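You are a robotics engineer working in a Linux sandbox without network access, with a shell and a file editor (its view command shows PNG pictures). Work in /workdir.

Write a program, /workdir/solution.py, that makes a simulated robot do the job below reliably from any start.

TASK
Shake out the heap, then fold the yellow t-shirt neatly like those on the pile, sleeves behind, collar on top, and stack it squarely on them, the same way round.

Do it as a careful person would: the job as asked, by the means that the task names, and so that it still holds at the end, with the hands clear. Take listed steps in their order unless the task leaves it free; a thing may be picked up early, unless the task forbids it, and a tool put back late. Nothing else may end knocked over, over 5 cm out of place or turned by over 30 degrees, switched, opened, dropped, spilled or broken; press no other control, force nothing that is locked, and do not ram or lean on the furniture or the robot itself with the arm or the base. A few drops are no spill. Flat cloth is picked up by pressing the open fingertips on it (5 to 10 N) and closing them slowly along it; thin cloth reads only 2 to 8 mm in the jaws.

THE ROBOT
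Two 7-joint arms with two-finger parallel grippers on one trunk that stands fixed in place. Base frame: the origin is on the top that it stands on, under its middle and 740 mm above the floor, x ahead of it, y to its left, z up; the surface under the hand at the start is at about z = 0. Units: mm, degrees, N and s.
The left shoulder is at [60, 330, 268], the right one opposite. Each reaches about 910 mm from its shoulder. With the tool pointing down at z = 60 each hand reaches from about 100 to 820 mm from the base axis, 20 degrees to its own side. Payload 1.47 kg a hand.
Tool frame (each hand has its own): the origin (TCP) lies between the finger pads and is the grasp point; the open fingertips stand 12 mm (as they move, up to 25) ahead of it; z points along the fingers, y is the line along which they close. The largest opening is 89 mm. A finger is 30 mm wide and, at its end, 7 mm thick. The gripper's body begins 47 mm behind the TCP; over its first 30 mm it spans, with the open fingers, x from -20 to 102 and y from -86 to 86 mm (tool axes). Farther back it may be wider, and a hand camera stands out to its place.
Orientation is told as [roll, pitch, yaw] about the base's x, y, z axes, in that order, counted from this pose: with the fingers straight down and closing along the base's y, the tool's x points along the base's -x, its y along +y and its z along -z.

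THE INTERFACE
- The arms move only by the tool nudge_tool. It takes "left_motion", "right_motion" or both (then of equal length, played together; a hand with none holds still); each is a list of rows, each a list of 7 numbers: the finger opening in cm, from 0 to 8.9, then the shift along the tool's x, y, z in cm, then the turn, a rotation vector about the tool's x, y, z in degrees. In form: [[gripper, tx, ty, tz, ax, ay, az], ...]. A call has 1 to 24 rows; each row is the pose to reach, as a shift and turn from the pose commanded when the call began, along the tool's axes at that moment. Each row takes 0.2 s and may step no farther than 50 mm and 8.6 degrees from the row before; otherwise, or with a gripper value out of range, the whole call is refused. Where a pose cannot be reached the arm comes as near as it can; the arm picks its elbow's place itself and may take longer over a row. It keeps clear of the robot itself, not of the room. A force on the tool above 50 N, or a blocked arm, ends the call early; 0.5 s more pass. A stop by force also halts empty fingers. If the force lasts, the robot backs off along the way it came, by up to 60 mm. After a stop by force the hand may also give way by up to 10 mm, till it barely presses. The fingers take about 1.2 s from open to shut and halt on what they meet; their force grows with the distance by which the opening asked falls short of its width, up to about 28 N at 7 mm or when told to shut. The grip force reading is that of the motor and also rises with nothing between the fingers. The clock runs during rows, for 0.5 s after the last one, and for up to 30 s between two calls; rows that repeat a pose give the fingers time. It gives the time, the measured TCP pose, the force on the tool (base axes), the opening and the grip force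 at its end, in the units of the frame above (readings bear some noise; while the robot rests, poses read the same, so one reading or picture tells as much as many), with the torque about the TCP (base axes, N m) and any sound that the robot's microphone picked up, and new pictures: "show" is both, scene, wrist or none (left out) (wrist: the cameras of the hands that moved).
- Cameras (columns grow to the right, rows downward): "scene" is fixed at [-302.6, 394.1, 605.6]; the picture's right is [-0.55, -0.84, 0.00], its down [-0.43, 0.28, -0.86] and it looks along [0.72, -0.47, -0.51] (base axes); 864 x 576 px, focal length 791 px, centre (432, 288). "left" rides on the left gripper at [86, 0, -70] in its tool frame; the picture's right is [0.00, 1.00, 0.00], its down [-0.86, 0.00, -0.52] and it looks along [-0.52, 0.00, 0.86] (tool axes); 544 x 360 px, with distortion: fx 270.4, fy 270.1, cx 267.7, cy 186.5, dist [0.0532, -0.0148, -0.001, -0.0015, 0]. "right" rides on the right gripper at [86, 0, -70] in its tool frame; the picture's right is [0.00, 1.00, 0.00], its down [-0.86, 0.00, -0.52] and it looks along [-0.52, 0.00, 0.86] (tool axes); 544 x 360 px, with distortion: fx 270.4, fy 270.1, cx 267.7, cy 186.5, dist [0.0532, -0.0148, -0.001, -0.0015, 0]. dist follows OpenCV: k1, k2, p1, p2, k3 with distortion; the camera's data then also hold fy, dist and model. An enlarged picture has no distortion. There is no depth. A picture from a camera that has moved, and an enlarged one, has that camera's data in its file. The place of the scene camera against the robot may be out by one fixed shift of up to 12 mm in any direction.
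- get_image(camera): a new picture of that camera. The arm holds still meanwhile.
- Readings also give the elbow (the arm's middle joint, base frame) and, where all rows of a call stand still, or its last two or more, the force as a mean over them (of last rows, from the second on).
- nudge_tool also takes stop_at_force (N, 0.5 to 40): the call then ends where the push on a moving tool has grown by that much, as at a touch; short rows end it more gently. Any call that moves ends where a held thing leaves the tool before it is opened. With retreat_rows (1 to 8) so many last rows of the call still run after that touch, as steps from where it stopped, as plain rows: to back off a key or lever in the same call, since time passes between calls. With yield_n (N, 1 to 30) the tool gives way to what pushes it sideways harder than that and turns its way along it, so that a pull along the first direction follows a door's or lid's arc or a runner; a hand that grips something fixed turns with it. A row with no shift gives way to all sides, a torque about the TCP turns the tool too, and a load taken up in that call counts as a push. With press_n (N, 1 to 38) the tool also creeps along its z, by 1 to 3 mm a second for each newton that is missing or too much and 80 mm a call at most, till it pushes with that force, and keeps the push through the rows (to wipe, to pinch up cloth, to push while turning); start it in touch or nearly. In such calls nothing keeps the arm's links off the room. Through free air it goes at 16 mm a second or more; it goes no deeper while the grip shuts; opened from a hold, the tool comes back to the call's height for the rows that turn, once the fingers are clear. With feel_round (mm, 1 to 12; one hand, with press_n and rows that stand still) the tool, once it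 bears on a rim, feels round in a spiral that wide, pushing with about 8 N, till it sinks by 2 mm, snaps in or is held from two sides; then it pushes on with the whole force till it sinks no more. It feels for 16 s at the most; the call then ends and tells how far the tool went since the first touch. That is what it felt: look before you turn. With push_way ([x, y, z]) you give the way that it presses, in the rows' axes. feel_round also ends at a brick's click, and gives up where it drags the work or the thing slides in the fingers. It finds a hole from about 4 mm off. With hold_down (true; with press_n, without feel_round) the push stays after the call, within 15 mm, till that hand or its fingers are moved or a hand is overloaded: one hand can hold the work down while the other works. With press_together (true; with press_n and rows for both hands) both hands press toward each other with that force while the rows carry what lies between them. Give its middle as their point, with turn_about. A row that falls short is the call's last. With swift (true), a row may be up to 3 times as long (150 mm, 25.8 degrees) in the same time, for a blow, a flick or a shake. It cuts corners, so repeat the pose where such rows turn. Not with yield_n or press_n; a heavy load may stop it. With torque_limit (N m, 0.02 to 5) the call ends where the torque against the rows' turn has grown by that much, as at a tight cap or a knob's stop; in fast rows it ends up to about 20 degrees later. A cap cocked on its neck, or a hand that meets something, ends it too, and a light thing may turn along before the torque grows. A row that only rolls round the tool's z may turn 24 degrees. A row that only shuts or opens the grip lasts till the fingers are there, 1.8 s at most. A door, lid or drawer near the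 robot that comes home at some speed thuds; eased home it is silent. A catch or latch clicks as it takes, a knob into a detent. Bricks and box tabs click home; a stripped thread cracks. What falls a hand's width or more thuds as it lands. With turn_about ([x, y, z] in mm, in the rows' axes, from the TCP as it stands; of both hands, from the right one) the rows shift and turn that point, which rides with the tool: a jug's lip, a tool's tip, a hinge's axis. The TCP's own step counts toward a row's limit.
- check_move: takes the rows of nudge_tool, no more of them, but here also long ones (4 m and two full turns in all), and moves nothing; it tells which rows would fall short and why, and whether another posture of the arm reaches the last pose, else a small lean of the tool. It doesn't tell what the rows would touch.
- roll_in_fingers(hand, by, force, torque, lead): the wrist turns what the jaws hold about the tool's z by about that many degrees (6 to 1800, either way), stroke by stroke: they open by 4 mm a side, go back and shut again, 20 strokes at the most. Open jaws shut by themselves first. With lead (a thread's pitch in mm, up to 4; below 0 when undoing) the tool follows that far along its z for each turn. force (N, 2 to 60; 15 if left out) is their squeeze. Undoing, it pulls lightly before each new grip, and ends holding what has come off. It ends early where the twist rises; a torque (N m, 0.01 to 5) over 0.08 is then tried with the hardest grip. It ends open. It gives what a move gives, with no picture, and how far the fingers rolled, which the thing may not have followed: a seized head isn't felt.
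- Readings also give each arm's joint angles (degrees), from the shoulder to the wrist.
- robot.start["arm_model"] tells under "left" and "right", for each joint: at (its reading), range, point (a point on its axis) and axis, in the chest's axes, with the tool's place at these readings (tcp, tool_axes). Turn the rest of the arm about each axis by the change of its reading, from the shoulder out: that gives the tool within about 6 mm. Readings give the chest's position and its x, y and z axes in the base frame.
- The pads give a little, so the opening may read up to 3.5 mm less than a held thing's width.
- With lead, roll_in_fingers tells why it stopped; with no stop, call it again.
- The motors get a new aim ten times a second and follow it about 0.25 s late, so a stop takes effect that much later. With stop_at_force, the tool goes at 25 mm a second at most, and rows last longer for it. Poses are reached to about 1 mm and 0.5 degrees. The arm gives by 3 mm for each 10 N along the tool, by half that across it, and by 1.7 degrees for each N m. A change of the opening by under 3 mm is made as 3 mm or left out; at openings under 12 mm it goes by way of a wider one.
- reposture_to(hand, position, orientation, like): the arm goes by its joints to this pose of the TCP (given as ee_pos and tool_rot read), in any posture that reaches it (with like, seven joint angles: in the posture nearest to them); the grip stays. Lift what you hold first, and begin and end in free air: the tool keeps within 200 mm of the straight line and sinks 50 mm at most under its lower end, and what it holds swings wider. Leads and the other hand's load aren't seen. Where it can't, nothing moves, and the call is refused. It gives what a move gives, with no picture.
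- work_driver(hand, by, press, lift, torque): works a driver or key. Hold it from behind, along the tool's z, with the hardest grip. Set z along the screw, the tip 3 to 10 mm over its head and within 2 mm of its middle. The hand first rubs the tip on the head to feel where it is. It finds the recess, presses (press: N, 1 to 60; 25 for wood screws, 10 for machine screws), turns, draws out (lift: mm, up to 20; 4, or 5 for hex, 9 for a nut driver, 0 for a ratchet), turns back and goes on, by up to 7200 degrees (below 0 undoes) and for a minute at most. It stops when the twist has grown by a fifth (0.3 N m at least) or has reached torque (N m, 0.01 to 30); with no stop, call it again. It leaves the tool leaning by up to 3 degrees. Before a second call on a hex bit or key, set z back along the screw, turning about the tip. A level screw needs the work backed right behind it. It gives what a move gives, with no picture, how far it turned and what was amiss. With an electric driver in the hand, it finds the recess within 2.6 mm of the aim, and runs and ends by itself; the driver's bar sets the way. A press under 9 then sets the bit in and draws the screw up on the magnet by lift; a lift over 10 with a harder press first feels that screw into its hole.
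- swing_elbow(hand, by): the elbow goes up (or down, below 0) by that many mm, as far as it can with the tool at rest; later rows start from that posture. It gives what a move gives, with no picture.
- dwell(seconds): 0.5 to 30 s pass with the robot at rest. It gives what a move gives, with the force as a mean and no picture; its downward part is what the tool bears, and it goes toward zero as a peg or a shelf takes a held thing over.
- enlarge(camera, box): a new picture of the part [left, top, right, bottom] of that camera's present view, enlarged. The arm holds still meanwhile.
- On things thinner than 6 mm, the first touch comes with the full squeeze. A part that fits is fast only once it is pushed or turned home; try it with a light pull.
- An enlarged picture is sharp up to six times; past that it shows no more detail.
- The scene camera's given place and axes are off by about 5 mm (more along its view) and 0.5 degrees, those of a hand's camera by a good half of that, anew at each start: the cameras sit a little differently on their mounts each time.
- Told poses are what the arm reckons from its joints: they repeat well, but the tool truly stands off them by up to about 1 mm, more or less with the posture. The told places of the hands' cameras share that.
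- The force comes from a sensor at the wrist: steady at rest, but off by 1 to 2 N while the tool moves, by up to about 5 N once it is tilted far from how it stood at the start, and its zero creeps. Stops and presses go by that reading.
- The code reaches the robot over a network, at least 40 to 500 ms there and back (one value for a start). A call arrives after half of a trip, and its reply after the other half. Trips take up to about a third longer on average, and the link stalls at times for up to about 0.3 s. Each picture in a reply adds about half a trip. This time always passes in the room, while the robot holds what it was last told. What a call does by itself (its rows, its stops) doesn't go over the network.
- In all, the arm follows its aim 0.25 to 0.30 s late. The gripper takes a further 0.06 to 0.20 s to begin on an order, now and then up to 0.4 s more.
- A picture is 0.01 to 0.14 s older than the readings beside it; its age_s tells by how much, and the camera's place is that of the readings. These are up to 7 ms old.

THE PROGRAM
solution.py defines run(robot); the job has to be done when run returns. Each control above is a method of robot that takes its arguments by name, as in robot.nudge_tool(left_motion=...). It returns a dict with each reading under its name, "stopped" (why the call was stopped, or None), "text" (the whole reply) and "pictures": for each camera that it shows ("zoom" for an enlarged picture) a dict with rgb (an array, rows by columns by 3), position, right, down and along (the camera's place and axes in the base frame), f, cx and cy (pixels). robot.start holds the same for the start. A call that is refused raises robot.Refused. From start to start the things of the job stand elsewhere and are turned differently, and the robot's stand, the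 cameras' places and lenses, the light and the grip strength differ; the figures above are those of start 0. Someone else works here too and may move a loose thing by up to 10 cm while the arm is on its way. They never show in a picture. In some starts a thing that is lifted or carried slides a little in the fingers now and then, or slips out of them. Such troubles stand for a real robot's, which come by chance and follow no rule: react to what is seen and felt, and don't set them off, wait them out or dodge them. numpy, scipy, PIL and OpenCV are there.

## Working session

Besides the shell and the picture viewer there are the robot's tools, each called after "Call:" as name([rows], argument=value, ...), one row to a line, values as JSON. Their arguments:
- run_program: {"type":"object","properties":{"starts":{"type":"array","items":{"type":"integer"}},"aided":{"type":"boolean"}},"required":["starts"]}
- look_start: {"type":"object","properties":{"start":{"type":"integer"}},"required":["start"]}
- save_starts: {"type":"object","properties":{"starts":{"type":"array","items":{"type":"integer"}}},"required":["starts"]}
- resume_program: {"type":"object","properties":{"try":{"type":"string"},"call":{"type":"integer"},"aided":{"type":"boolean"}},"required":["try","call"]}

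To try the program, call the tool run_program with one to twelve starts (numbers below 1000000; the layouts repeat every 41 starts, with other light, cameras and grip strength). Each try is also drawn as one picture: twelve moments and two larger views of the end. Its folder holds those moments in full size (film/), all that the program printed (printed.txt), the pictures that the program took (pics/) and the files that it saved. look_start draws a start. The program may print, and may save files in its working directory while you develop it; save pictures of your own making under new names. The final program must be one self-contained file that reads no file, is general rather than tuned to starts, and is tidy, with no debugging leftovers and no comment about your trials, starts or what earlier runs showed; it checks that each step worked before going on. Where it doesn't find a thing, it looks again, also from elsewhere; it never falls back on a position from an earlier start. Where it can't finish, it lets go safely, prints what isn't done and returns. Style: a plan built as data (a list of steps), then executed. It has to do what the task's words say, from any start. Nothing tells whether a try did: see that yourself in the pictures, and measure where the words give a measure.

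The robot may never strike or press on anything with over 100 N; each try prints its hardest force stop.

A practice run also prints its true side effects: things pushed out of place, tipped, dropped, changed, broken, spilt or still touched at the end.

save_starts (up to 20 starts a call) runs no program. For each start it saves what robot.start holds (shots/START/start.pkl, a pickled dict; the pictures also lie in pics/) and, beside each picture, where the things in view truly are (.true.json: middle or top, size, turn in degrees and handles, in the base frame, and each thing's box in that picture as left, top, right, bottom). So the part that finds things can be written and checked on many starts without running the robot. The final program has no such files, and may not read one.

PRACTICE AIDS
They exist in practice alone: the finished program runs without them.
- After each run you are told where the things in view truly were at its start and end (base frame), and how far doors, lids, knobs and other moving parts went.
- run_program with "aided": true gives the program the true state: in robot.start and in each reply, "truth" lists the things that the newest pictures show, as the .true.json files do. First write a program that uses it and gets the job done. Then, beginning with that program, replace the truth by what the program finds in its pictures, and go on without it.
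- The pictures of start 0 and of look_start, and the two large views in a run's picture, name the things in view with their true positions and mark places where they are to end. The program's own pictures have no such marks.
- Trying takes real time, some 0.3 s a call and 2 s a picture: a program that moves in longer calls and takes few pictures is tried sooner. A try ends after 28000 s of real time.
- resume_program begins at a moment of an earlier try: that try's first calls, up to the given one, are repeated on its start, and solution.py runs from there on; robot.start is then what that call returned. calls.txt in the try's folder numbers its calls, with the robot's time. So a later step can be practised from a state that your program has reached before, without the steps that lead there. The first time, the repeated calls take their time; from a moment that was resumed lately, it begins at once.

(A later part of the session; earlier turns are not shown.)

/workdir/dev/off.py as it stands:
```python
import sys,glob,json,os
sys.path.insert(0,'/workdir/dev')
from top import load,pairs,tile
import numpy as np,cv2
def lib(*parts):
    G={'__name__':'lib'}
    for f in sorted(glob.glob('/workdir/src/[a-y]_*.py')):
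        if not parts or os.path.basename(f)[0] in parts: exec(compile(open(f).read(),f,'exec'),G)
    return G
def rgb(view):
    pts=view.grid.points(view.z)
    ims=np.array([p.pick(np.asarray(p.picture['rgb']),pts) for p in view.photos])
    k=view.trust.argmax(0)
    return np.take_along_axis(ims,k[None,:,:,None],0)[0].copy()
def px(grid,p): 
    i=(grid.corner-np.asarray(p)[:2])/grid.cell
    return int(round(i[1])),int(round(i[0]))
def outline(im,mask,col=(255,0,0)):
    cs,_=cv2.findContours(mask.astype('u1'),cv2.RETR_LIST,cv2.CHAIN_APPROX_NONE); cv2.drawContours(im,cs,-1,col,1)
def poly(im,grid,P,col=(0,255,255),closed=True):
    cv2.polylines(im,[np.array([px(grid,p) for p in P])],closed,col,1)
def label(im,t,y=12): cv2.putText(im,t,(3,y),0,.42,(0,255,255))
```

```bash
cd /workdir && cat src/a_arms.py; cat dev/trial.py | head -60; ls old
```

```text
"""Shakes out a heaped t-shirt, folds it and stacks it on a pile of folded ones.

PLAN, at the end of this file, lists the steps, each with the check that tells whether it has worked. Both hands are
needed to lay the shirt down and only one reaches the pile, so the pile is slid near for that and slid back afterwards.
Lengths are in mm, angles in degrees and forces in N, all in the base frame.
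"""
from collections import namedtuple
from contextlib import suppress
from functools import partial

import cv2
import numpy as np
from scipy import ndimage, optimize
from scipy.spatial.transform import Rotation

# Poses, and moving the arms

HANDS = ("left", "right")
SIDE = {"left": 1, "right": -1}
OTHER = {"left": "right", "right": "left"}
SHOULDER = {hand: np.array([60.0, 330.0 * SIDE[hand]]) for hand in HANDS}
DOWN = np.diag([-1.0, 1.0, -1.0])
YAW_MIDDLE = 140
MAX_ROWS = 24
OPEN = 89
WORKPLACE_X = (-180, 630)


class Setback(Exception):
    """A step did not work; the shirt has to be looked at again."""


def heading(angle):
    return np.array([np.cos(np.radians(angle)), np.sin(np.radians(angle))])


def angle_of(vector):
    return np.degrees(np.arctan2(vector[1], vector[0]))


def unit(vector):
    return np.asarray(vector, float) / max(np.linalg.norm(vector), 1e-9)


def across(vector):
    return np.array([-vector[1], vector[0]])


def wrap(angle, middle=0.0, period=360):
    return (angle - middle + period / 2) % period - period / 2 + middle


def finger_reach(opening):
    """How far the fingertips stand ahead of the TCP at this opening."""
    return np.sqrt(55.0**2 - ((opening - 18) / 2) ** 2) - 30


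class Pose(namedtuple("Pose", "x y z yaw lean_x lean_y grip")):
    """A hand's pose: the lean tips the wrist toward that horizontal direction."""

    @classmethod
    def at(cls, xy, z, yaw, lean=(0, 0), grip=0):
        return cls(xy[0], xy[1], z, yaw, lean[0], lean[1], grip)

    @property
    def xy(self):
        return np.array(self[:2])

    @property
    def place(self):
        return np.array(self[:3])

    @property
    def lean(self):
        return np.array(self[4:6])

    @property
    def axes(self):
        tip = Rotation.from_rotvec([-self.lean_y, self.lean_x, 0], degrees=True)
        return (tip * Rotation.from_euler("z", self.yaw, degrees=True)).as_matrix() @ DOWN

    def but(self, xy=None, lean=None, **fields):
        if xy is not None:
            fields.update(x=xy[0], y=xy[1])
        if lean is not None:
            fields.update(lean_x=lean[0], lean_y=lean[1])
        return self._replace(**fields)

    def raised(self, by):
        return self._replace(z=self.z + by)


class Arm:
    """One arm's geometry, to foresee its postures and the room that it takes up."""

    HAND_BALLS = np.array([[86, 0, -70, 27], [60, 0, -105, 15], [0, 28, -75, 38], [0, -28, -75, 38], [0, 0, -130, 50],
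                           [0, 0, -195, 52], [0, 0, -262, 55], [0, 0, -25, 20], [0, 0, -25, 20]], float)
    ARM_RADII = [62, 52, 52, 58, 96]
    RADII = np.r_[HAND_BALLS[:, 3], ARM_RADII]

    def __init__(self, model, chest):
        self.zero, self.limits = np.array(model["at"]), np.array(model["range"])
        self.points = np.array(model["point"]) + chest
        self.spins = np.array([unit(axis) for axis in model["axis"]])
        self.skews = np.cross(np.eye(3), self.spins[:, None])
        self.tcp, self.tool = np.array(model["tcp"]) + chest, np.array(model["tool_axes"]).T

    def chain(self, joints):
        """The tool's place and axes, and each joint's point and axis."""
        turn, shift, points, spins = np.eye(3), np.zeros(3), [], []
        for angle, point, spin, skew in zip(np.radians(joints - self.zero), self.points, self.spins, self.skews):
            points.append(turn @ point + shift)
            spins.append(turn @ spin)
            turn = turn @ (np.eye(3) + np.sin(angle) * skew + (1 - np.cos(angle)) * skew @ skew)
            shift = points[-1] - turn @ point
        return turn @ self.tcp + shift, turn @ self.tool, np.array(points), np.array(spins)

    def step(self, joints, goal_place, goal_axes, elbow_lift=0.0):
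        """The least change of the joints toward a tool pose, with a swing that raises the elbow."""
        place, axes, points, spins = self.chain(joints)
        error = np.r_[(goal_place - place) / 1000, np.cross(axes.T, goal_axes.T).sum(0) / 2]
        rates = np.hstack([np.cross(spins, place - points) / 1000, spins]).T
        swing = elbow_lift * np.r_[np.cross(spins[:3], points[3] - points[:3])[:, 2] / 1000, np.zeros(4)]
        change = swing + rates.T @ np.linalg.solve(rates @ rates.T + 1e-5 * np.eye(6), error - rates @ swing)
        return joints + np.degrees(change), points, spins

    def elbow_raised(self, joints):
        place, axes = self.chain(joints)[:2]
        for _ in range(40):
            joints = self.step(joints, place, axes, 2.0)[0]
        return joints

    def solve(self, joints, pose, elbow_lift=0.0):
        """The joints that reach a pose, starting from a rough guess."""
        for _ in range(30):
            change = self.step(joints, pose.place, pose.axes, elbow_lift)[0] - joints
            joints = joints + change * min(1, 15 / max(np.abs(change).max(), 1e-9))
        return joints

    def balls(self, joints, grip):
        """The middles of the balls that cover the hand, the forearm and the elbow."""
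        place, axes, points, spins = self.chain(joints)
        hand = self.HAND_BALLS[:, :3].copy()
        hand[-2:, 1] = grip / 2 + 22, -grip / 2 - 22
        wrist, elbow = points[4], points[3]
        forearm = spins[4] * np.sign(spins[4] @ (elbow - wrist))
        return np.vstack([place + hand @ axes.T, wrist + np.outer([0, 90, 180, 270], forearm), elbow])

    def follow(self, joints, track):
        """The joints at a track's end, the balls that cover the arm along it, and its least distance from a stop."""
        balls, slack = [], np.inf
        for pose in track:
            goal = pose.axes
            joints = self.step(self.step(joints, pose.place, goal)[0], pose.place, goal)[0]
            slack = min(slack, (joints - self.limits[:, 0]).min(), (self.limits[:, 1] - joints).min())
            balls.append(self.balls(joints, pose.grip))
        return joints, np.array(balls), slack


def fixed_balls():
    """The camera pole with its bracket, and the arms' feet and shoulders, as (x, y, z, radius)."""
    pole = [[0, 0, 20, 52], [35, 0, 65, 35]] + [[-0.25 * z, 0, 70 + z, 30] for z in range(0, 700, 50)]
    feet = [[*SHOULDER[hand], z, radius] for hand in HANDS for z, radius in ((30, 64), (110, 58), (190, 60), (268, 85))]
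    return np.array(pole + feet, float)


def room_left(balls):
    """The least gap between the arms, and from them to the trunk, the table and the bounds of the workplace."""
    fixed, radii = fixed_balls(), Arm.RADII
    left, right = balls["left"], balls["right"]
    gaps = [(np.linalg.norm(left[:, :, None] - right[:, None], axis=3) - radii[:, None] - radii).min()]
    for arm in (left, right):
        hand = arm[:, :len(Arm.HAND_BALLS)]
        gaps += [(np.linalg.norm(hand[:, :, None] - fixed[:, :3], axis=3) - Arm.HAND_BALLS[:, 3:] - fixed[:, 3]).min(),
                 (arm[..., 0] - radii).min() - WORKPLACE_X[0], WORKPLACE_X[1] - (arm[..., 0] + radii).max(),
                 (hand[:, 0, 2] - radii[0]).min()]
    return min(gaps)


class Arms:
    """Moves the hands along way points given in the base frame."""

    def __init__(self, robot):
        self.robot = robot
        self.reply = robot.start
        self.arm = {hand: Arm(robot.start["arm_model"][hand], robot.start["chest position"]) for hand in HANDS}
        self.pose = {}
        for hand in HANDS:
            width = self.width(hand)
            self.read_pose(hand, YAW_MIDDLE * SIDE[hand], min(width, OPEN) if width > 20 else 0)

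    def width(self, hand):
        return self.reply[hand + "_width"]

    def read_pose(self, hand, yaw_near, grip):
        """Takes the commanded pose from the readings, allowing for the arm's give."""
        axes = Rotation.from_euler("xyz", self.reply[hand + "_tool_rot"], degrees=True).as_matrix() @ DOWN
        place = np.array(self.reply[hand + "_ee_pos"], float)
        force = np.array(self.reply[hand + "_force"], float)
        if np.linalg.norm(force) > 4:
            place -= 0.15 * (force + axes[:, 2] * (force @ axes[:, 2]))
        lean = -unit(axes[:2, 2]) * np.degrees(np.arccos(np.clip(-axes[2, 2], -1, 1)))
        spin = Pose(0, 0, 0, 0, *lean, 0).axes @ DOWN
        yaw = angle_of((spin.T @ axes @ DOWN)[:2, 0])
        self.pose[hand] = Pose(*place, wrap(yaw, yaw_near), *lean, grip)

    def joints(self, hand):
        return np.array(self.reply[hand + "_joint angles"], float)

    def rows(self, hand, poses):
        start, rows, last = self.pose[hand], [], np.zeros(3)
        back = start.axes.T
        for pose in poses:
            turn = Rotation.from_matrix(back @ pose.axes).as_rotvec(degrees=True)
            last = min(turn, turn - 360 * unit(turn), key=lambda option: np.linalg.norm(option - last))
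            rows.append([float(pose.grip) / 10, *(back @ (pose.place - start.place) / 10).tolist(), *last.tolist()])
        return rows

    def divide(self, ways, step, turn, starts=None):
        """Cuts the hands' way points into rows that they pass together."""
        tracks = {hand: [(starts or self.pose)[hand]] for hand in ways}
        for goals in zip(*ways.values()):
            legs = [(np.array(tracks[hand][-1]), np.array(goal)) for hand, goal in zip(ways, goals)]
            count = max(max(np.linalg.norm((b - a)[:3]) / step, np.linalg.norm((b - a)[3:6]) / turn) for a, b in legs)
            count = max(1, int(np.ceil(count)))
            for hand, (a, b) in zip(ways, legs):
                tracks[hand] += [Pose(*(a + (b - a) * k / count)[:6], b[6]) for k in range(1, count + 1)]
        return {hand: track[1:] for hand, track in tracks.items()}

    def room(self, *stages, postures=None):
        """The least gap on these ways, with the elbows raised between stages; a joint near its stop counts as one.

        A hand with a posture, (pose, joints), starts from there.
        """
        poses, joints, gaps = dict(self.pose), {hand: self.joints(hand) for hand in HANDS}, []
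        for hand, posture in (postures or {}).items():
            poses[hand], joints[hand] = posture
        for number, ways in enumerate(stages):
            tracks, balls = self.divide(ways, 45, 14, poses), {}
            for hand in HANDS:
                if number and hand in ways:
                    joints[hand] = self.arm[hand].elbow_raised(joints[hand])
                track = tracks.get(hand, [poses[hand]])
                joints[hand], balls[hand], slack = self.arm[hand].follow(joints[hand], track)
                poses[hand] = track[-1]
                gaps += [12 + 2 * slack] if hand in ways else []
            gaps.append(room_left(balls))
        return min(gaps)

    def raise_elbow(self, hand):
        arm, joints = self.arm[hand], self.joints(hand)
        if np.linalg.norm(arm.chain(arm.elbow_raised(joints))[2][3] - arm.chain(joints)[2][3]) > 25:
            self.reply = self.robot.swing_elbow(hand=hand, by=200)
            self.read_pose(hand, self.pose[hand].yaw, self.pose[hand].grip)

    def reachable(self, ways):
        tracks = self.divide(ways, 1e4, 60)
        motion = {hand + "_motion": self.rows(hand, track) for hand, track in tracks.items()}
        try:
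            return "fall short" not in self.robot.check_move(**motion)["text"]
        except self.robot.Refused:
            return False

    def play(self, tracks, **options):
        motion = {hand + "_motion": self.rows(hand, track) for hand, track in tracks.items()}
        self.reply = self.robot.nudge_tool(**motion, **options)
        for hand, track in tracks.items():
            self.read_pose(hand, track[-1].yaw, track[-1].grip)

    def move(self, ways, step=45, turn=7.5, show="none", **options):
        """Follows the way points; raises Setback if the hands do not get there."""
        tracks = self.divide(ways, step, turn)
        count = len(next(iter(tracks.values())))
        for part in np.array_split(np.arange(count), -(-count // MAX_ROWS)):
            piece = {hand: track[part[0]:part[-1] + 1] for hand, track in tracks.items()}
            shown = show if part[-1] == count - 1 else "none"
            self.play(piece, show=shown, **options)
            if "left the tool" in (self.reply["stopped"] or "") and all(track[-1].grip for track in piece.values()):
                rest = self.divide({hand: track[-1:] for hand, track in piece.items()}, step, turn)
                self.play(rest, show=shown, **options)
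            if self.reply["stopped"]:
                raise Setback(self.reply["stopped"])
            for hand, track in piece.items():
                if np.linalg.norm(self.pose[hand].place - track[-1].place) > 10:
                    raise Setback(f"the {hand} hand did not reach its place")
import sys,re; sys.path.insert(0,'/workdir/dev')
from off import *
k=eval(sys.argv[1]); ims=[]
for r in sys.argv[2:]:
    L=open(r+'/log.txt').read().split('\n'); P=[p for p in pairs(r) if len(p)==2]; n=0; T=[]
    for i,l in enumerate(L):
        if l.startswith('#') and "'show': 'wrist'" in l and '| l ' in l and '| r ' in l:
            if L[i+1].startswith('TRIAL'): T.append((L[i+1],P[n]))
            n+=1
    for t,p in T[k:k+1]:
        for f in p:
            im=np.array(load(f)['rgb'])[100:,92:452].astype(float); im=np.clip(im*200/np.percentile(im,97),0,255).astype('u1'); im=cv2.resize(im,None,fx=1.25,fy=1.25)
            label(im,r[9:]+' '+f.split('/')[-1][4:5]+t[5:40]); ims.append(im)
tile(ims,4,'/workdir/pics/a.jpg')
final_049.py
final_050.py
src_043
src_046
src_047
src_049
```

```bash
cd /workdir && grep -A22 "===== stack the shirt" runs/047_start164/log.txt | cut -c1-230; python dev/measure.py runs/047_* runs/046_* 2>&1 | cut -c1-140; for r in runs/046_* runs/047_*; do echo -n "$r "; awk '/===== stack the shirt/{f=1;n=0} f&&/nudge/{n++; if(n>=4&&n<=12){match($0,/ w[0-9.]+/); a=substr($0,RSTART+2,RLENGTH-2); s=substr($0,RSTART+RLENGTH); match(s,/ w[0-9.]+/); printf "%s/%s ",a,substr(s,RSTART+2,RLENGTH-2)}} /CHECK stack/{f=0; printf " || "}' $r/log.txt; echo; done
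```

```text
===== stack the shirt
#116 [1346s t=248.9] nudge {'show': 'wrist', 'swift': True}  | l [329, 110, 440] [0, 26, 0] F[0.7, 0.3, -0.3] w88.8 e92 j12,-3,16,84,15,121,-147 | r [330, -109, 440] [0, 26, 0] F[0.1, -0.3, -0.2] w88.8 e99 j65,-3,-35,84,13,120,-14
#117 [1347s t=250.9] repos {'like': [71, -4, -40, 85, 13, 120, -144]}  | l [329, 110, 441] [0, 26, 0] F[0.6, 0.2, -0.1] w88.8 e98 j68,-4,-37,84,13,120,-144
    truth [[209.0, 23.0, 55.0], [217.0, -60.0, 51.0], [221.0, -70.0, 9.0], [252.0, -10.0, 10.0]] box [[117.0, 65.0, 4.0], [128.0, -104.0, 6.0], [330.0, -100.0, 10.0], [322.0, 78.0, 4.0]] neck [115.0, -14.0, 2.0] open 0.3 top 55.0
LOOK [219.5, -17.9] 35809
BLOCK [215.2, -17.6] 2.6 212.0 176.1
PACKET True 212.0 176.1 95.9
    rooms [-33, 21] 0.2s
#119 [1351s t=256.8] nudge {'swift': True}  | l [292, 52, 126] [-45, -4, -86] F[0.7, 0.6, 0.0] w50.0 e168 j28,15,5,121,27,82,112 | r [300, -80, 126] [45, -4, 91] F[0.3, -0.3, -0.3] w50.0 e169 j28,15,3,121,23,85,107
#120 [1355s t=258.2] nudge   | l [326, 53, 42] [-45, -4, -85] F[1.1, 0.5, -0.3] w50.0 e225 j27,29,4,116,26,74,108 | r [333, -78, 42] [45, -4, 91] F[0.2, -0.1, -0.2] w50.0 e227 j27,29,2,115,22,77,103
#121 [1362s t=259.7] nudge   | l [293, 52, 42] [-45, -4, -85] F[1.1, 0.7, -0.2] w50.0 e208 j28,25,5,123,28,71,108 | r [300, -80, 42] [45, -4, 91] F[0.4, -0.1, 0.1] w50.0 e209 j28,25,3,122,24,74,103
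#122 [1378s t=261.9] nudge   | l [293, 51, 42] [-45, -4, -86] F[1.0, 0.3, -0.3] w7.0 e209 j28,25,5,123,28,71,108 | r [300, -80, 42] [45, -5, 91] F[0.0, 0.0, 0.0] w6.3 e211 j28,25,3,122,24,74,103
#123 [1409s t=265.2] nudge   | l [296, 55, 321] [-18, -5, -87] F[0.7, -1.8, -0.4] w6.7 e32 j29,-15,8,117,17,89,128 | r [301, -82, 321] [18, -5, 92] F[0.0, 1.8, -0.5] w5.9 e29 j29,-16,6,118,15,91,121
#124 [1452s t=269.6] nudge   | l [494, 320, 319] [0, -5, -87] F[0.1, -2.1, 0.1] w6.7 e66 j15,-9,-15,112,3,77,93 | r [495, 181, 320] [-16, -4, 94] F[0.1, 1.7, -0.1] w5.9 e188 j44,30,13,66,-17,72,145
#125 [1484s t=272.7] nudge {'show': 'wrist'}  | l [322, 310, 188] [-8, -5, -87] F[0.7, -1.6, 0.2] w6.7 e-56 j14,-34,-13,153,-2,68,98 | r [325, 172, 189] [0, -5, 93] F[0.2, 1.4, -0.2] w5.9 e148 j44,18,19,102,-4,56,152
NECK 46.3 -80 2
PEEK 2 [-126.3, 2.9]
#126 [1514s t=276.4] nudge   | l [494, 320, 319] [0, -5, -87] F[0.0, -1.2, 0.0] w6.7 e67 j14,-9,-14,112,3,77,92 | r [496, 183, 320] [-16, -4, 94] F[0.1, 0.7, -0.3] w5.9 e190 j45,31,12,64,-17,73,144
#127 [1553s t=280.7] nudge   | l [268, 308, 85] [-11, -4, -86] F[1.4, -1.3, 2.8] w7.0 e-42 j14,-31,-14,169,-3,52,98 | r [268, 170, 84] [0, -5, 93] F[-0.1, 1.1, 1.9] w5.9 e149 j50,22,18,116,-7,38,159
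#128 [1577s t=283.9] nudge   | l [242, 307, 190] [-24, -4, -86] F[0.5, 0.2, -0.3] w35.9 e-63 j15,-36,-13,153,0,86,99 | r [242, 167, 182] [0, -5, 93] F[0.3, -0.1, -0.3] w35.9 e114 j50,12,20,112,-3,52,158
    rooms [20] 0.0s
#130 [1580s t=288.5] nudge {'swift': True}  | r [401, -299, 400] [-4, 9, -25] F[0.1, -0.1, -0.1] w88.8 e45 j52,-21,-36,103,-9,103,-139
#131 [1584s t=294.4] repos {'like': [7, -2, 0, 90, 8, 119, -162]}  | l [392, 253, 400] [0, 28, 9] F[0.8, 0.5, -0.1] w36.3 e104 j12,-2,-5,90,8,119,-162
               size L,W   d size | edges: collar fold left right | angle | collar v (pile, own) | beyond own rectangle | rough
047_start164    238  196     9    7 |     2     7     3     4 |    2 |    2    1 |    8 | 0.029 arc u -58 flaw 0.55
047_start165    234  196     5    7 |    -2     8     6     1 |    0 |   -6   -5 |    7 | 0.034 arc u -48 flaw 0.60
047_start166    226  190    -3    1 |     6    -8     3    -2 |   -1 |   10    7 |    5 | 0.033 arc u -72 flaw 1.05
047_start167    237  199     8   10 |    -0     9     8     2 |    2 |   -6   -7 |    8 | 0.030 arc u -54 flaw 0.66
047_start168    232  203     3   14 |     6    -2     4    10 |    4 |   -2    3 |    3 | 0.029 arc u -58 flaw 0.72
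047_start169    240  198    11    9 |    -2    13     3     6 |    3 |  -16  -12 |    4 | 0.030 arc u -56 flaw 0.87
047_start171    238  190     9    1 |     2     7    -0     1 |    0 |  -12  -12 |    5 | 0.032 arc u -52 flaw 0.53
047_start176    241  191    12    2 |     3     9     5    -3 |   -1 |   18   11 |    4 | 0.034 arc u -58 flaw 0.86
047_start182    234  213     5   24 |     7    -2     9    15 |    4 |    6    9 |    6 | 0.032 arc u -58 flaw 0.96
047_start183    241  191    12    2 |     7     5     3    -0 |   -1 |    4    3 |    4 | 0.030 arc u -62 flaw 0.57
Traceback (most recent call last):
  File "/workdir/dev/measure.py", line 14, in <module>
    p=patch_at(P[k+1][0],58,pile.middle); fr=Frame(pile.middle,pile.angle); b=block_around(p,pile.angle)
               ~^^^^^
IndexError: list index out of range
runs/046_start123 49.7/49.7 7.2/6.8 7.2/6.5 7.2/6.5 7.2/6.8 7.2/6.5 7.2/6.5 7.2/6.5 7.2/6.5  || 
runs/046_start124 49.6/50.0 7.1/7.5 7.1/7.1 7.1/7.1 7.1/7.1 7.1/7.1 7.1/7.1 7.1/7.1 7.1/6.8  || 
runs/046_start126 50.4/50.1 8.1/6.0 8.1/6.0 7.5/5.6 8.1/5.6 7.5/5.6 7.5/5.6 7.5/5.6 7.5/5.6  || 
runs/046_start128 49.6/49.6 7.1/7.5 6.8/7.1 6.5/6.8 6.8/7.1 6.5/6.8 6.5/6.8 6.8/6.8 6.5/6.8  || 
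runs/046_start129 50.4/50.0 7.2/7.2 7.2/7.2 7.2/6.8 7.2/6.8 6.8/6.8 6.8/6.8 6.8/6.8 6.4/6.8  || 
runs/046_start130 49.6/49.6 6.5/6.0 6.0/6.0 6.0/5.5 6.0/5.5 6.0/5.5 6.0/5.5 6.0/5.5 6.0/5.5  || 
runs/046_start135 49.9/49.9 6.9/7.6 6.4/7.1 6.4/7.1 6.4/7.1 6.4/7.1 6.4/7.1 6.4/7.1 6.4/7.1  || 
runs/046_start136 49.5/50.1 7.2/6.3 7.2/6.3 7.2/6.3 7.2/6.3 7.2/6.0 7.2/6.0 7.2/6.3 7.2/6.0  || 
runs/046_start137 50.0/50.0 8.0/8.0 8.0/7.6 7.6/7.2 8.0/7.2 7.6/6.8 7.6/6.8 7.6/6.8 7.6/6.8  || 
runs/046_start138 50.1/50.1 7.2/6.9 6.9/6.3 6.9/6.3 6.9/6.3 6.9/6.3 6.9/6.3 6.9/6.3 6.9/6.3  || 
runs/046_start142 50.2/50.2 8.0/6.8 7.6/6.8 7.6/6.8 8.0/6.8 7.6/6.5 7.6/6.5 8.0/6.8 7.6/6.5  || 
runs/046_start143 50.1/50.1 50.1/50.1 6.4/8.1 6.0/7.5 5.6/6.8 6.0/6.8 5.6/6.8 5.6/6.8 5.6/6.8  || 
runs/047_start164 50.0/50.0 7.0/6.3 6.7/5.9 6.7/5.9 6.7/5.9 6.7/5.9 7.0/5.9 35.9/35.9 88.8/  || 
runs/047_start165 50.2/50.2 7.6/8.0 7.6/7.6 7.2/7.2 7.2/7.2 7.2/7.2 7.6/7.2 35.7/36.1 88.9/  || 
runs/047_start166 50.0/50.0 50.0/50.0 7.5/7.2 7.5/6.8 7.2/6.8 7.2/6.8 7.2/6.8 7.2/6.8 35.5/35.5  || 
runs/047_start167 49.7/50.0 7.7/7.7 7.3/7.3 7.3/7.3 7.3/7.3 7.3/7.3 7.7/7.3 35.7/36.4 88.9/  || 
runs/047_start168 50.0/50.0 50.0/50.0 6.8/7.6 6.8/7.6 6.4/7.2 6.4/7.2 6.4/7.2 6.8/7.2 36.0/36.0  || 
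runs/047_start169 49.9/49.9 7.4/7.4 7.0/7.0 7.0/6.6 7.0/6.6 7.0/6.6 7.4/6.6 35.9/35.9 88.9/  || 
runs/047_start171 49.6/50.0 7.6/7.2 7.2/6.8 7.2/6.8 7.2/6.5 7.2/6.5 7.6/6.5 35.5/35.1 88.7/  || 
runs/047_start176 50.4/50.4 7.2/8.0 7.2/7.6 7.2/7.2 7.2/7.2 7.2/7.2 7.2/7.6 36.4/36.4 88.8/  || 
runs/047_start182 50.2/50.2 7.9/6.3 7.6/5.9 7.6/5.9 7.6/5.6 7.6/5.6 7.6/5.6 35.6/35.3 88.8/  || 
runs/047_start183 49.9/49.9 7.3/6.8 7.3/6.5 6.8/6.5 6.8/6.5 6.8/6.5 6.8/6.5 35.9/35.9 88.4/  || 
runs/047_start188 50.0/50.0 50.0/50.0 8.7/7.2 8.4/7.2 8.0/7.2 8.0/7.2 8.0/7.2 8.0/7.2 35.5/35.5  || 
runs/047_start193 49.9/49.9 7.7/6.8 7.3/6.8 7.3/6.8 7.3/6.8 7.3/6.8 7.7/6.8 35.6/36.1 88.4/  || 
```

```bash
cd /workdir && diff -u old/src_047/f_folder.py src/f_folder.py; diff -u old/src_047/g_job.py src/g_job.py | grep -E '^[+-]' | head -120; for r in runs/046_* runs/045_* runs/049_* runs/047_start188 runs/047_start193; do python dev/measure.py $r 2>/dev/null | tail -n +2| cut -c1-140; done
```

```text
--- old/src_047/f_folder.py	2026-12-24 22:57:13.693109320 +0000
+++ src/f_folder.py	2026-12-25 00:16:52.507833192 +0000
@@ -1,5 +1,7 @@
 
 
+# Shaking, folding and stacking
+
 HANG_X = 310
 SLEEVE_HANG, HEM_HANG = 410, 465
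 
@@ -53,7 +55,8 @@
     opening, inset, surface = SCOOP_BITE
     under = patch.edge(packet.place(0, side * half), out) - out * (inset + opening / 2 * np.cos(np.radians(SCOOP_LEAN)))
     scoop = touching(under, surface, packet.angle - 90, SCOOP_LEAN * out + 5 * side * across(out), opening)
-    rise = [at(fold - back * out, z, 0, lean) for back, z, lean in ((20, 45, SCOOP_LEAN), (40, 155, 30), (30, high + 30, 18))]
+    rise = [at(fold - back * out, z, 0, lean)
+            for back, z, lean in ((20, 45, SCOOP_LEAN), (40, 155, 30), (30, high + 30, 18))]
     lay = [at(start + (end - start) * share, low + (high - low) * (1 - share) * (1 + 0.3 * share))
            for share in np.linspace(0, 1, 7)]
     leave = [at(end + shift * pile.along, low + up, grip=grip) for shift, up, grip in LETTING_GO]
@@ -63,8 +66,8 @@
 def swung(ways, pivot, angle):
     """The ways turned about an upright axis."""
     turn = Frame((0, 0), angle).place
-    return {hand: [pose.but(xy=pivot + turn(*(pose.xy - pivot)), lean=turn(*pose.lean), yaw=pose.yaw + angle) for pose in way]
-            for hand, way in ways.items()}
+    return {hand: [pose.but(xy=pivot + turn(*(pose.xy - pivot)), lean=turn(*pose.lean), yaw=pose.yaw + angle)
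+                   for pose in way] for hand, way in ways.items()}
 
 
 class Folder(Mover):
@@ -78,7 +81,7 @@
         return [pinches, lifted], {hand: pose.yaw - line for hand, pose in pinches.items()}
 
     def hang(self, spots, closing, opening, z, half, slide=(0, 0)):
-        """Lifts the shirt by two spots till it hangs freely between the hands; returns their turn against their line."""
+        """Lifts the shirt by two spots till it hangs between the hands; returns their turn against their line."""
         stations, twists = self.lifting(spots, closing, opening, slide)
         ways = self.approach([in_turn(*stations, abreast(twists, (HANG_X, 0), z, half))])
         self.pinch({hand: way[0] for hand, way in ways.items()}, opening, slide)
@@ -93,7 +96,8 @@
         self.move({hand: [hold[hand].but(x=HANG_X + ahead, y=SIDE[hand] * half, z=z + up) for ahead, up in strokes]
                    for hand in HANDS}, step=140, swift=True)
         run = unit(np.subtract(lay.end, lay.start))
-        options = [in_turn(*lowering(twists, lay._replace(start=lay.start + cut * run), half)) for cut in range(0, 200, 30)]
+        options = [in_turn(*lowering(twists, lay._replace(start=lay.start + cut * run), half))
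+                   for cut in range(0, 200, 30)]
         if self.room(options[0]) < AMPLE_ROOM:
             for hand in HANDS:
                 self.raise_elbow(hand)
@@ -114,7 +118,7 @@
         self.shake_and_lay(twists, SLEEVE_HANG, half, lay)
 
     def shake_by_hem(self, patch, direction):
-        """Hangs the shirt by its hem, which lies in that direction along x, and lays it flat with the hem there again."""
+        """Hangs the shirt by its hem, which lies in that direction along x, and lays it flat the same way round."""
         toward = np.array([direction, 0.0])
         corners = hem_corners(patch, toward)
         hem = unit(corners["left"] - corners["right"])
@@ -145,10 +149,12 @@
     def drag(self, spots, shift):
         """Draws the cloth along the table under the fingertips, which unrolls its trailing edge."""
         opening = 30
-        ends = [{hand: self.pinch_pose(hand, spots[hand] + shift, heading(SIDE[hand] * line), opening) for hand in HANDS}
-                for line in (90, 45, 135, 0)]
-        ways = self.approach([{hand: [pose.but(xy=pose.xy - shift), pose] for hand, pose in poses.items()} for poses in ends])
-        self.press({hand: way[0] for hand, way in ways.items()}, [(share * shift, opening) for share in np.linspace(0, 1, 7)])
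+        ends = [{hand: self.pinch_pose(hand, spots[hand] + shift, heading(SIDE[hand] * line), opening)
+                 for hand in HANDS} for line in (90, 45, 135, 0)]
+        ways = self.approach([{hand: [pose.but(xy=pose.xy - shift), pose] for hand, pose in poses.items()}
+                              for poses in ends])
+        strokes = [(share * shift, opening) for share in np.linspace(0, 1, 7)]
+        self.press({hand: way[0] for hand, way in ways.items()}, strokes)
         self.release(opening)
 
     def fold(self, flaps, way, bite, draw=0):
@@ -170,8 +176,9 @@
 
         apart = across(way) * np.sign(across(way) @ (flaps[0].edge - flaps[1].edge))
         orders = sorted((HANDS, HANDS[::-1]), key=lambda hands: -SIDE[hands[0]] * (apart[1] - apart[0] * way[1]))
-        ways = self.approach([{hand: arc(hand, flap, sign * splay * apart) for hand, flap, sign in zip(hands, flaps, (1, -1))}
-                              for hands in orders for splay in (0, 12)])
+        plans = [{hand: arc(hand, flap, sign * splay * apart) for hand, flap, sign in zip(hands, flaps, (1, -1))}
+                 for hands in orders for splay in (0, 12)]
+        ways = self.approach(plans)
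         self.pinch({hand: poses[0] for hand, poses in ways.items()}, opening, slide)
         self.move({hand: poses[1 if draw else 2:-1] for hand, poses in ways.items()}, step=25)
         self.check_hold(HANDS)
@@ -182,7 +189,8 @@
         plans = [{hand: carrying(hand, patch, packet, pile, bound) for hand in HANDS}
                  for bound in (ELBOW_BOUND - 38, ELBOW_BOUND)]
         scoop, rise, hang, trial, lay, leave = staged(self.approach(plans, breaks=[4]), [1, 4, 5, 10, 17])
-        outside = {hand: pose.but(xy=pose.xy + (SCOOP_BITE.inset + 12) * packet.along) for hand, [pose] in scoop.items()}
+        run_up = (SCOOP_BITE.inset + 12) * packet.along
+        outside = {hand: pose.but(xy=pose.xy + run_up) for hand, [pose] in scoop.items()}
         self.move({hand: [pose.raised(60), pose.raised(20), pose] for hand, pose in outside.items()})
         self.move(scoop, step=10)
         self.move({hand: [pose.but(grip=0)] for hand, pose in self.pose.items()})
@@ -208,9 +216,9 @@
     def collar_offset(self, pile):
         """How far to the left of the pile's middle the collar of the half-laid packet lies; 0 if it does not show."""
         grid = Grid(*(pile.middle[:, None] + [-170, 170]), 1.5)
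-        view = TopView([Photo(self.reply["pictures"][hand]) for hand in HANDS], grid, PILE_TOP + 13)
+        view = TopView([Photo(self.reply["pictures"][hand]) for hand in HANDS], grid, STACK_TOP)
         darkness, _, offset = front_neckline(view, Frame(pile.middle, pile.angle), (-84, -24), 44)
-        return offset if darkness > 0.025 else 0
+        return offset if darkness > 0.018 else 0
 
     def gather(self, spot, side):
         """Lifts the cloth at this spot with one hand and draws it out across the bench, coming from that side."""
--- old/src_047/g_job.py	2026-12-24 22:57:13.693087160 +0000
+++ src/g_job.py	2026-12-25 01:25:53.730984974 +0000
+# The plan
+
-MOST_PUSHES, MOST_SETBACKS = 6, 20
+MOST_PUSHES, MOST_SETBACKS = 6, 30
-        flaps = [Flap(self.shirt.edge(frame.place(u), outward), frame.place(u, side * (PACKET_HALF_WIDTH + bend)), landing)
-                 for u, bend, landing in ((sleeve, 11, sleeve_landing), (SHIRT_LENGTH - 28, 3, 14))]
+        flaps = [Flap(self.shirt.edge(frame.place(u), outward), frame.place(u, side * (PACKET_HALF_WIDTH + bend)), z)
+                 for u, bend, z in ((sleeve, 8, sleeve_landing), (SHIRT_LENGTH - 28, 3, 14))]
-        crease = frame.place(frame.local(self.shirt.tip(-frame.along))[0] + PACKET_LENGTH + 21)
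+        crease = frame.place(frame.local(self.shirt.tip(-frame.along))[0] + PACKET_LENGTH + 17)
-    Step("fold one side in", partial(Job.fold_side, side=1, sleeve_landing=16), partial(Job.lies_flat, folded_sides=(1,))),
+    Step("fold one side in", partial(Job.fold_side, side=1, sleeve_landing=16),
+         partial(Job.lies_flat, folded_sides=(1,))),
046_start123    249  215    20   26 |    10    11    12    14 |   -0 |   -8   -7 |    6 | 0.037 arc u -60 flaw 0.92
046_start124    234  208     5   19 |    -0     6     6    13 |    2 |  -28  -22 |    8 | 0.028 arc u -62 flaw 1.33
046_start126    241  215    12   26 |     7     6    16    10 |   -1 |   -6  -10 |    5 | 0.035 arc u -66 flaw 1.01
046_start128    244  202    15   13 |     7     7     8     5 |    1 |    0   -1 |    5 | 0.031 arc u -66 flaw 0.68
046_start129    240  213    11   24 |     4     6    16     8 |   -1 |    0   -5 |    6 | 0.028 arc u -66 flaw 1.01
046_start130    242  212    13   23 |    14    -1     9    14 |    1 |  -14   -9 |    7 | 0.035 arc u -80 flaw 1.14
046_start135    233  202     4   13 |    -1     5    14    -0 |   -2 |   16    6 |    9 | 0.027 arc u -58 flaw 0.89
046_start136    238  202     9   13 |     5     4     1    12 |    0 |  -12   -7 |    5 | 0.030 arc u -56 flaw 0.83
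046_start137    243  193    14    4 |     5    10    -1     5 |    4 |  -22  -18 |    4 | 0.062 arc u -56 flaw 1.05
046_start138    228  203    -1   14 |    -1    -0    10     4 |    0 |    0   -3 |    5 | 0.028 arc u -60 flaw 0.73
046_start142    240  203    11   14 |     7     3     2    12 |    3 |  -34  -29 |    7 | 0.036 arc u -60 flaw 1.52
046_start143    238  218     9   29 |     7     1     5    24 |    4 |    4   14 |    8 | 0.028 arc u -68 flaw 1.35
045_start47     240  195    11    6 |     6     5     9    -3 |    4 |  -12  -12 |    8 | 0.029 arc u -60 flaw 0.71
045_start49     227  200    -2   11 |    -3     1     8     3 |    1 |    0   -3 |    2 | 0.031 arc u -46 flaw 0.65
045_start51     241  210    12   21 |     8     4     9    12 |    7 |   -6    0 |    4 | 0.029 arc u -60 flaw 0.85
045_start60     233  196     4    7 |     4    -1    10    -3 |   -3 |   18   10 |    4 | 0.032 arc u -60 flaw 0.86
045_start61     235  191     6    2 |    -4    11     1     1 |   -2 |    2   -1 |    6 | 0.071 arc u -40 flaw 0.94
045_start62     231  192     2    3 |    -1     3     3    -0 |   -1 |    6    4 |    5 | 0.051 arc u -52 flaw 0.69
045_start66     232  188     3   -1 |    -2     5     5    -5 |   -3 |    4   -2 |    4 | 0.050 arc u -48 flaw 0.67
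049_start222    238  214     9   25 |     8     0    10    15 |    0 |    4    5 |    9 | 0.033 arc u -62 flaw 0.97
049_start230    239  201    10   12 |     4     6     5     6 |    1 |    4    5 |    5 | 0.032 arc u -60 flaw 0.56
049_start31     237  194     8    5 |     8     1     6    -2 |   -1 |  -16  -22 |    4 | 0.027 arc u -62 flaw 0.57
049_start32     239  198    10    9 |     1     9     3     6 |    2 |    6    8 |    4 | 0.040 arc u -52 flaw 0.67
049_start33     234  201     5   12 |     5     1     8     4 |    3 |   -4   -5 |    7 | 0.030 arc u -58 flaw 0.65
049_start34     234  210     5   21 |     0     5    17     4 |   -0 |   -4  -11 |    6 | 0.045 arc u -54 flaw 1.05
049_start35     245  204    16   15 |     9     7    14     1 |   -3 |    4   -2 |   11 | 0.050 arc u -64 flaw 0.92
049_start36     246  191    17    2 |     3    13    -5     7 |    1 |   -8   -3 |    7 | 0.035 arc u -56 flaw 0.85
049_start37     236  191     7    2 |     5     2     2     0 |    2 |  -12  -13 |    5 | 0.029 arc u -68 flaw 0.68
049_start38     233  192     4    3 |    -4     8     7    -4 |   -2 |   12    5 |    5 | 0.048 arc u -42 flaw 0.64
049_start39     238  199     9   10 |     6     3     7     4 |    3 |    6    6 |    5 | 0.028 arc u -58 flaw 0.57
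049_start40     222  206    -7   17 |   -11     5    16     0 |   -1 |    2   -5 |    7 | 0.040 arc u -36 flaw 1.05
047_start193    241  200    12   11 |     6     6    11    -0 |    2 |    6    1 |    4 | 0.029 arc u -60 flaw 0.79
```

```bash
cd /workdir && cat src/e_pile.py; grep -n "def creases" -A14 src/b_vision.py; for s in 260 267; do tail -42 runs/050_start$s/calls.txt | tr '\n' ';'; echo; ls runs/050_start$s/pics/*.png | tail -9 | xargs -n1 basename | tr '\n' ' '; echo; done
```

```text
# Finding and sliding the pile

PILE_TOP, STACK_TOP, PILE_SIZE = 42, 62, {"length": 217, "width": 176}


class Block(namedtuple("Block", "middle angle length width")):
    """A folded shirt from above, or arrays of its poses with x and y first; the angle points from collar to fold."""

    @property
    def along(self):
        return heading(self.angle)

    def place(self, u, v=0.0):
        return Frame(self.middle, self.angle).place(u, v)

    def stop(self, index):
        return self._replace(middle=self.middle[:, index], angle=self.angle[index])

    def behind(self, face, gap=0):
        """Where the fingers stand that push it in this direction, counted from its own."""
        return self.middle - heading(self.angle + face) * ((self.width if face % 180 else self.length) / 2 + 15 + gap)

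    def outline(self, margin):
        return self.place((self.length / 2 + margin) * np.array([1, 1, -1, -1]),
                          (self.width / 2 + margin) * np.array([1, -1, -1, 1]))

    def gap_to(self, place):
        (x, y), (cos, sin) = (place[0] - self.middle[0], place[1] - self.middle[1]), self.along
        return np.hypot(np.maximum(np.abs(x * cos + y * sin) - self.length / 2, 0),
                        np.maximum(np.abs(y * cos - x * sin) - self.width / 2, 0))

    def off(self, other, slack):
        """How far it is from the other block, in units of the slack in x, in y and in angle."""
        errors = np.stack([*(self.middle.T - other.middle).T, wrap(self.angle - other.angle)], axis=-1)
        return np.linalg.norm(errors / slack, axis=-1)

    def moved_like(self, before, after):
        """This block, shifted and turned as the one is against the other."""
        shift = Frame(before.middle, before.angle).local(after.middle)
        return self._replace(middle=self.place(*shift), angle=self.angle + wrap(after.angle - before.angle))


Stack = namedtuple("Stack", "block pile flaw")


def block_around(patch, angle_near=None):
    """The rectangle that a folded shirt fills, squared to its straight edges."""
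    (x, y), sizes, angle = cv2.minAreaRect(patch.rim.astype(np.float32))
    angle = angle + 90 * (sizes[1] > sizes[0]) if angle_near is None else wrap(angle, angle_near, 90)
    middle = np.array([x, y])
    for _ in range(2):
        frame = Frame(middle, angle)
        stations = np.linspace(-65, 65, 14)
        sides = [[side * frame.local(patch.edge(frame.place(u), side * frame.side))[1] for u in stations]
                 for side in (1, -1)]
        left, right = (np.polyfit(stations, side, 1) for side in sides)
        u = frame.local(patch.rim)[0]
        middle = frame.place((u.max() + u.min()) / 2, (left[1] - right[1]) / 2)
        angle += np.degrees(left[0] - right[0]) / 2
    return Block(middle, angle, np.ptp(u), left[1] + right[1])


def collar_lines(patch, block):
    """How strong the lines are in the middle of the collar's end, and of the other end."""
    u, v = Frame(block.middle, block.angle).local(patch.places)
    lines = patch.view.creases()[patch.mask]
    inner = (patch.depth(patch.places) > 12) & (np.abs(v) < 55)
    return [lines[inner & (end * u > block.length / 2 - 75)].std() for end in (-1, 1)]


def stack_flaw(patch, pile):
    """The worst of the top shirt's overhang, its collar's offset and its wrinkles, as a share of what is allowed."""
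    frame = Frame(pile.middle, pile.angle)
    darkness, u, v = front_neckline(patch.view, frame, (-82, -10), 50)
    body = (patch.depth(patch.places) > 20) & (frame.local(patch.places)[0] > u + 18)
    wrinkles = np.percentile(np.abs(patch.view.creases(3)[patch.mask][body]), 98) if body.any() else 1
    overhang = pile.gap_to(patch.rim.T).max()
    return max(overhang / 21, abs(u + 51) / 22, abs(v) / 21, 2 - darkness / 0.03, wrinkles / 0.075)


def table_end(patch):
    """How far ahead the wooden top reaches beside the bench, on the side of this pile."""
    view = patch.view
    top = (view.seen & (view.green < 0.07)) | (patch.depth_map > -12)
    across_lane = np.sign(patch.middle[1]) * np.linspace(440, 530, 10)
    return next((x for x in range(int(patch.middle[0]), 480, 5)
                 if view.grid.sample(top, [(x, y) for y in across_lane]).mean() < 0.6), 480)


FOOT_CLEARANCE, UPRIGHT_REACH, WRIST_SHIFT = 100, 226, 4.6
BENCH_HALF_WIDTH, STAGE = 375, (355, 250)
PIVOT_LEAD, MOST_SLIP, MOST_CURVE = 35, 7, 0.3
MOST_SIDE_LEAN, BACK_LEAN, RUN_UP = 9, 4, 25
NEAR_ENOUGH = 1.5

Trip = namedtuple("Trip", "goal slack lane bare")


def pushed(block, face, length, slip, first_curve, last_curve):
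    """The block's poses under steady two-finger pushes, one push for each of the values.

    A point a little ahead of its middle can be steered like a car, with a little slip to the side.
    """
    share = np.linspace(0, 1, 11)[:, None]
    angles = block.angle + length * share * (first_curve + (last_curve - first_curve) * share / 2)
    steps = heading((angles[1:] + angles[:-1]) / 2 + face + slip) * length / 10
    leads = PIVOT_LEAD * heading(angles + face)
    gone = np.pad(np.cumsum(steps, 1), ((0, 0), (1, 0), (0, 0)))
    return block._replace(middle=block.middle.reshape(2, 1, -1) + leads[:, :1] + gone - leads, angle=angles)


def cramping(block, face, foot, bare, gap):
    """How much too near its foot the pushing arm's wrist is, and how much a lean to the left would help that."""
    out = block.behind(face, gap + (not bare) * BACK_LEAN * WRIST_SHIFT) - foot
    reach = np.linalg.norm(out, axis=0)
    return UPRIGHT_REACH - reach, (across(heading(block.angle + face)) * out).sum(0) / reach


def first_pushes(hand, block, trip):
    """The face and the poses of the first push of each good way to the goal in one or two pushes, the best first.

    Beside the bench the pile's middle stays behind the lane's x; a bare pile is not pushed from the bench's middle.
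    """
    goal, slack, lane, bare = trip
    foot = SHOULDER[hand][:, None, None]
    clearance = min(FOOT_CLEARANCE, block.gap_to(SHOULDER[hand]), goal.gap_to(SHOULDER[hand]))

    def miss(end):
        off = end.off(goal, slack)
        return 20 * off + 50 * np.maximum(off - 0.5, 0)

    def paths(values, faces):
        start = block
        for face, part in zip(faces, values.reshape(len(faces), 4, -1)):
            path = pushed(start, face, *part)
            start = path.stop(-1)
            yield face, path, part

    def cost(values, faces):
        total = 0
        for face, path, (length, slip, *curves) in paths(values, faces):
            (x, y), (cramp, sideways) = path.middle, cramping(path, face, foot, bare, RUN_UP * np.eye(11, 1))
            faults = [2 * (clearance - path.gap_to(foot)), 0.15 * (cramp + 10),
                      2 * (cramp - WRIST_SHIFT * MOST_SIDE_LEAN * np.abs(sideways)),
                      10 * (path.behind(face, 165)[0] - WORKPLACE_X[1]),
                      x - max(block.middle[0], goal.middle[0] + 22, STAGE[0] + 30),
                      np.minimum(x - lane, np.abs(y) - BENCH_HALF_WIDTH), STAGE[1] - 15 - np.abs(y),
                      bare * (190 - np.abs(path.behind(face)[1]))]
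            effort = 8 + length * (0.02 + 0.0005 * slip**2 + 0.4 * np.square(curves).sum(0))
            total += np.maximum(faults, 0).sum((0, 1)) + effort
        return total + miss(path.stop(-1))

    limits = [(15, 500), (-MOST_SLIP, MOST_SLIP), (-MOST_CURVE, MOST_CURVE), (-MOST_CURVE, MOST_CURVE)]
    turns = [()] if block.off(goal, slack) < NEAR_ENOUGH else [(), (90,), (-90,)]
    fits = []
    for faces in (face + np.array([0, *turn]) for face in (0, 90, 180, 270) for turn in turns):
        fit = optimize.differential_evolution(cost, limits * len(faces), args=(faces,), popsize=20, maxiter=120,
                                              tol=0.02, seed=0, polish=False, vectorized=True, updating="deferred")
        face, path, _ = next(paths(fit.x, faces))
        fits.append((fit.fun, face, [block._replace(middle=middle, angle=angle)
                                     for middle, angle in zip(path.middle[..., 0].T, path.angle[:, 0])]))
    fits.sort(key=lambda fit: fit[0])
    return [(face, path) for total, face, path in fits if total < min(fits[0][0] + 50, miss(block))]


def drawn_up(hand, pose):
    """A pose above this one, with the wrist leant away from the arm's foot when it is near to it, but not backward."""
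    out = pose.xy - SHOULDER[hand]
    return pose.raised(140).but(lean=np.maximum(unit(out), [0, -1]) * np.clip((360 - np.linalg.norm(out)) / 5, 0, 28))


class Mover(Hands):
    """Looks at the pile and slides it over the table with one hand."""

    def swing_over(self, hand, ways):
        """Swings the hand to the start of the roomiest of these ways and returns it; None if all are too tight."""
        rated = []
        for way in ways:
            joints = self.upright(hand, way[0])
            room = self.room({hand: way}, postures={hand: (way[0], joints)})
            rated.append((min(room, self.swing_room(hand, joints), AMPLE_ROOM), way, joints))
            if rated[-1][0] == AMPLE_ROOM:
                break
        room, way, joints = max(rated, key=lambda option: option[0], default=(0, None, None))
        if room <= 0:
            return None
        self.swing(hand, way[0], joints)
        return way

    def stand_aside(self, hand):
        aside = Pose.at((400, 300 * SIDE[hand]), 400, 25 * SIDE[hand], (10, 0), OPEN)
        if np.linalg.norm(self.pose[hand].place - aside.place) > 20:
            self.go_to({hand: aside})

    def view_from_above(self, hand, place, z):
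        """A top view of what lies at that place and height, without the bench's middle."""
        self.stand_aside(OTHER[hand])
        bearing = angle_of(place - SHOULDER[hand])
        yaws = [bearing + SIDE[hand] * turn for turn in (25, 55, 85, 335, 305)]
        poses = [Pose.at(place + 44 * heading(yaw), 400, yaw, 28 * heading(yaw), OPEN) for yaw in yaws]
        if not self.swing_over(hand, [[pose] for pose in poses]):
            raise Setback("no free way to look at the pile")
        self.move({hand: [self.pose[hand].but(grip=OPEN)]}, show="wrist")
        grid = Grid(place[0] + np.array([-330, 330]), np.sort(SIDE[hand] * np.array([120, abs(place[1]) + 330])), 1.5)
        return TopView([Photo(self.reply["pictures"][hand])], grid, z)

    def stroke(self, hand, face, path, bare):
        """The ways of a hand that pushes a block through these poses; its camera may pass over a bare pile."""
        def side_lean(stop, gap=0):
            cramp, sideways = cramping(stop, face, SHOULDER[hand], bare, gap)
            return np.sign(sideways) * np.clip(cramp / WRIST_SHIFT / max(abs(sideways), 0.3), 0, MOST_SIDE_LEAN)

        opening = np.interp(max(abs(side_lean(stop)) for stop in path), [3, MOST_SIDE_LEAN], [OPEN, 60])

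        def behind(stop, gap=0):
            ahead = heading(stop.angle + face)
            lean = side_lean(stop, gap) * across(ahead) - (not bare) * BACK_LEAN * ahead
            return touching(stop.behind(face, gap), 2, stop.angle + face, lean, opening)

        first, last = behind(path[0], RUN_UP), behind(path[-1], 20)
        way = [drawn_up(hand, first), first, *map(behind, path), last, drawn_up(hand, last)]
        return wound(hand, way, 180 if bare else 360)

    def push(self, hand, block, trip):
        """Slides the block toward the goal with open fingertips; returns where it should be, None if no push helps."""
        for face, path in first_pushes(hand, block, trip):
            way = self.swing_over(hand, self.stroke(hand, face, path, trip.bare))
            if way and self.reachable({hand: way[1:]}):
                self.move({hand: way[1:2]})
                self.move({hand: way[2:]}, step=28)
                return path[-1]
        return None
103:    def creases(self, width=1.5):
104-        """Dark lines of about that width, such as seams and edges, as a share of the brightness."""
105-        fine, wide = width / self.grid.cell, 4 * width / self.grid.cell
106-        return self.blend([cv2.GaussianBlur(light, (0, 0), wide) - cv2.GaussianBlur(light, (0, 0), fine)
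107-                           for light in self.lights])
111 286.6 s nudge_tool;112 287.0 s check_move;113 290.5 s nudge_tool;114 293.9 s nudge_tool;115 296.7 s reposture_to;116 299.3 s reposture_to;117 299.8 s check_move;118 301.9 s nudge_tool;119 305.1 s reposture_to;120 306.2 s nudge_tool;121 309.8 s reposture_to;122 310.2 s check_move;123 311.9 s nudge_tool;124 316.2 s nudge_tool;125 318.6 s reposture_to;126 319.7 s nudge_tool;127 320.4 s check_move;128 322.3 s nudge_tool;129 324.8 s reposture_to;130 325.5 s check_move;131 331.2 s nudge_tool;132 332.7 s nudge_tool;133 334.4 s nudge_tool;134 336.7 s nudge_tool;135 340.2 s nudge_tool;136 345.0 s nudge_tool;137 348.2 s nudge_tool;138 352.4 s nudge_tool;139 357.0 s nudge_tool;140 360.6 s nudge_tool;141 361.0 s check_move;142 365.7 s nudge_tool;143 371.9 s reposture_to;144 373.9 s nudge_tool;145 375.2 s reposture_to;146 376.4 s nudge_tool;147 380.6 s reposture_to;148 381.0 s check_move;149 382.8 s nudge_tool;150 387.1 s nudge_tool;151 389.6 s reposture_to;152 390.7 s nudge_tool;
151_left.png 158_left.png 160_left.png 160_right.png 170_left.png 170_right.png 179_left.png 181_left.png 187_left.png 
133 310.9 s nudge_tool;134 315.1 s nudge_tool;135 317.3 s reposture_to;136 318.3 s nudge_tool;137 318.7 s check_move;138 320.4 s nudge_tool;139 322.8 s reposture_to;140 323.3 s check_move;141 328.9 s nudge_tool;142 330.3 s nudge_tool;143 331.8 s nudge_tool;144 334.4 s nudge_tool;145 337.7 s nudge_tool;146 342.1 s nudge_tool;147 345.3 s nudge_tool;148 349.2 s nudge_tool;149 353.6 s nudge_tool;150 356.9 s nudge_tool;151 357.1 s check_move;152 361.7 s nudge_tool;153 367.7 s reposture_to;154 369.4 s nudge_tool;155 370.8 s reposture_to;156 371.7 s nudge_tool;157 375.6 s reposture_to;158 375.8 s check_move;159 377.4 s nudge_tool;160 381.5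 s nudge_tool;161 383.8 s reposture_to;162 384.7 s nudge_tool;163 390.3 s reposture_to;164 390.5 s check_move;165 392.1 s nudge_tool;166 396.3 s nudge_tool;167 401.0 s reposture_to;168 401.9 s nudge_tool;169 406.2 s reposture_to;170 406.4 s check_move;171 407.9 s nudge_tool;172 412.1 s nudge_tool;173 415.3 s reposture_to;174 416.4 s nudge_tool;
171_left.png 171_right.png 181_left.png 181_right.png 189_left.png 191_left.png 198_left.png 205_left.png 211_left.png 
```

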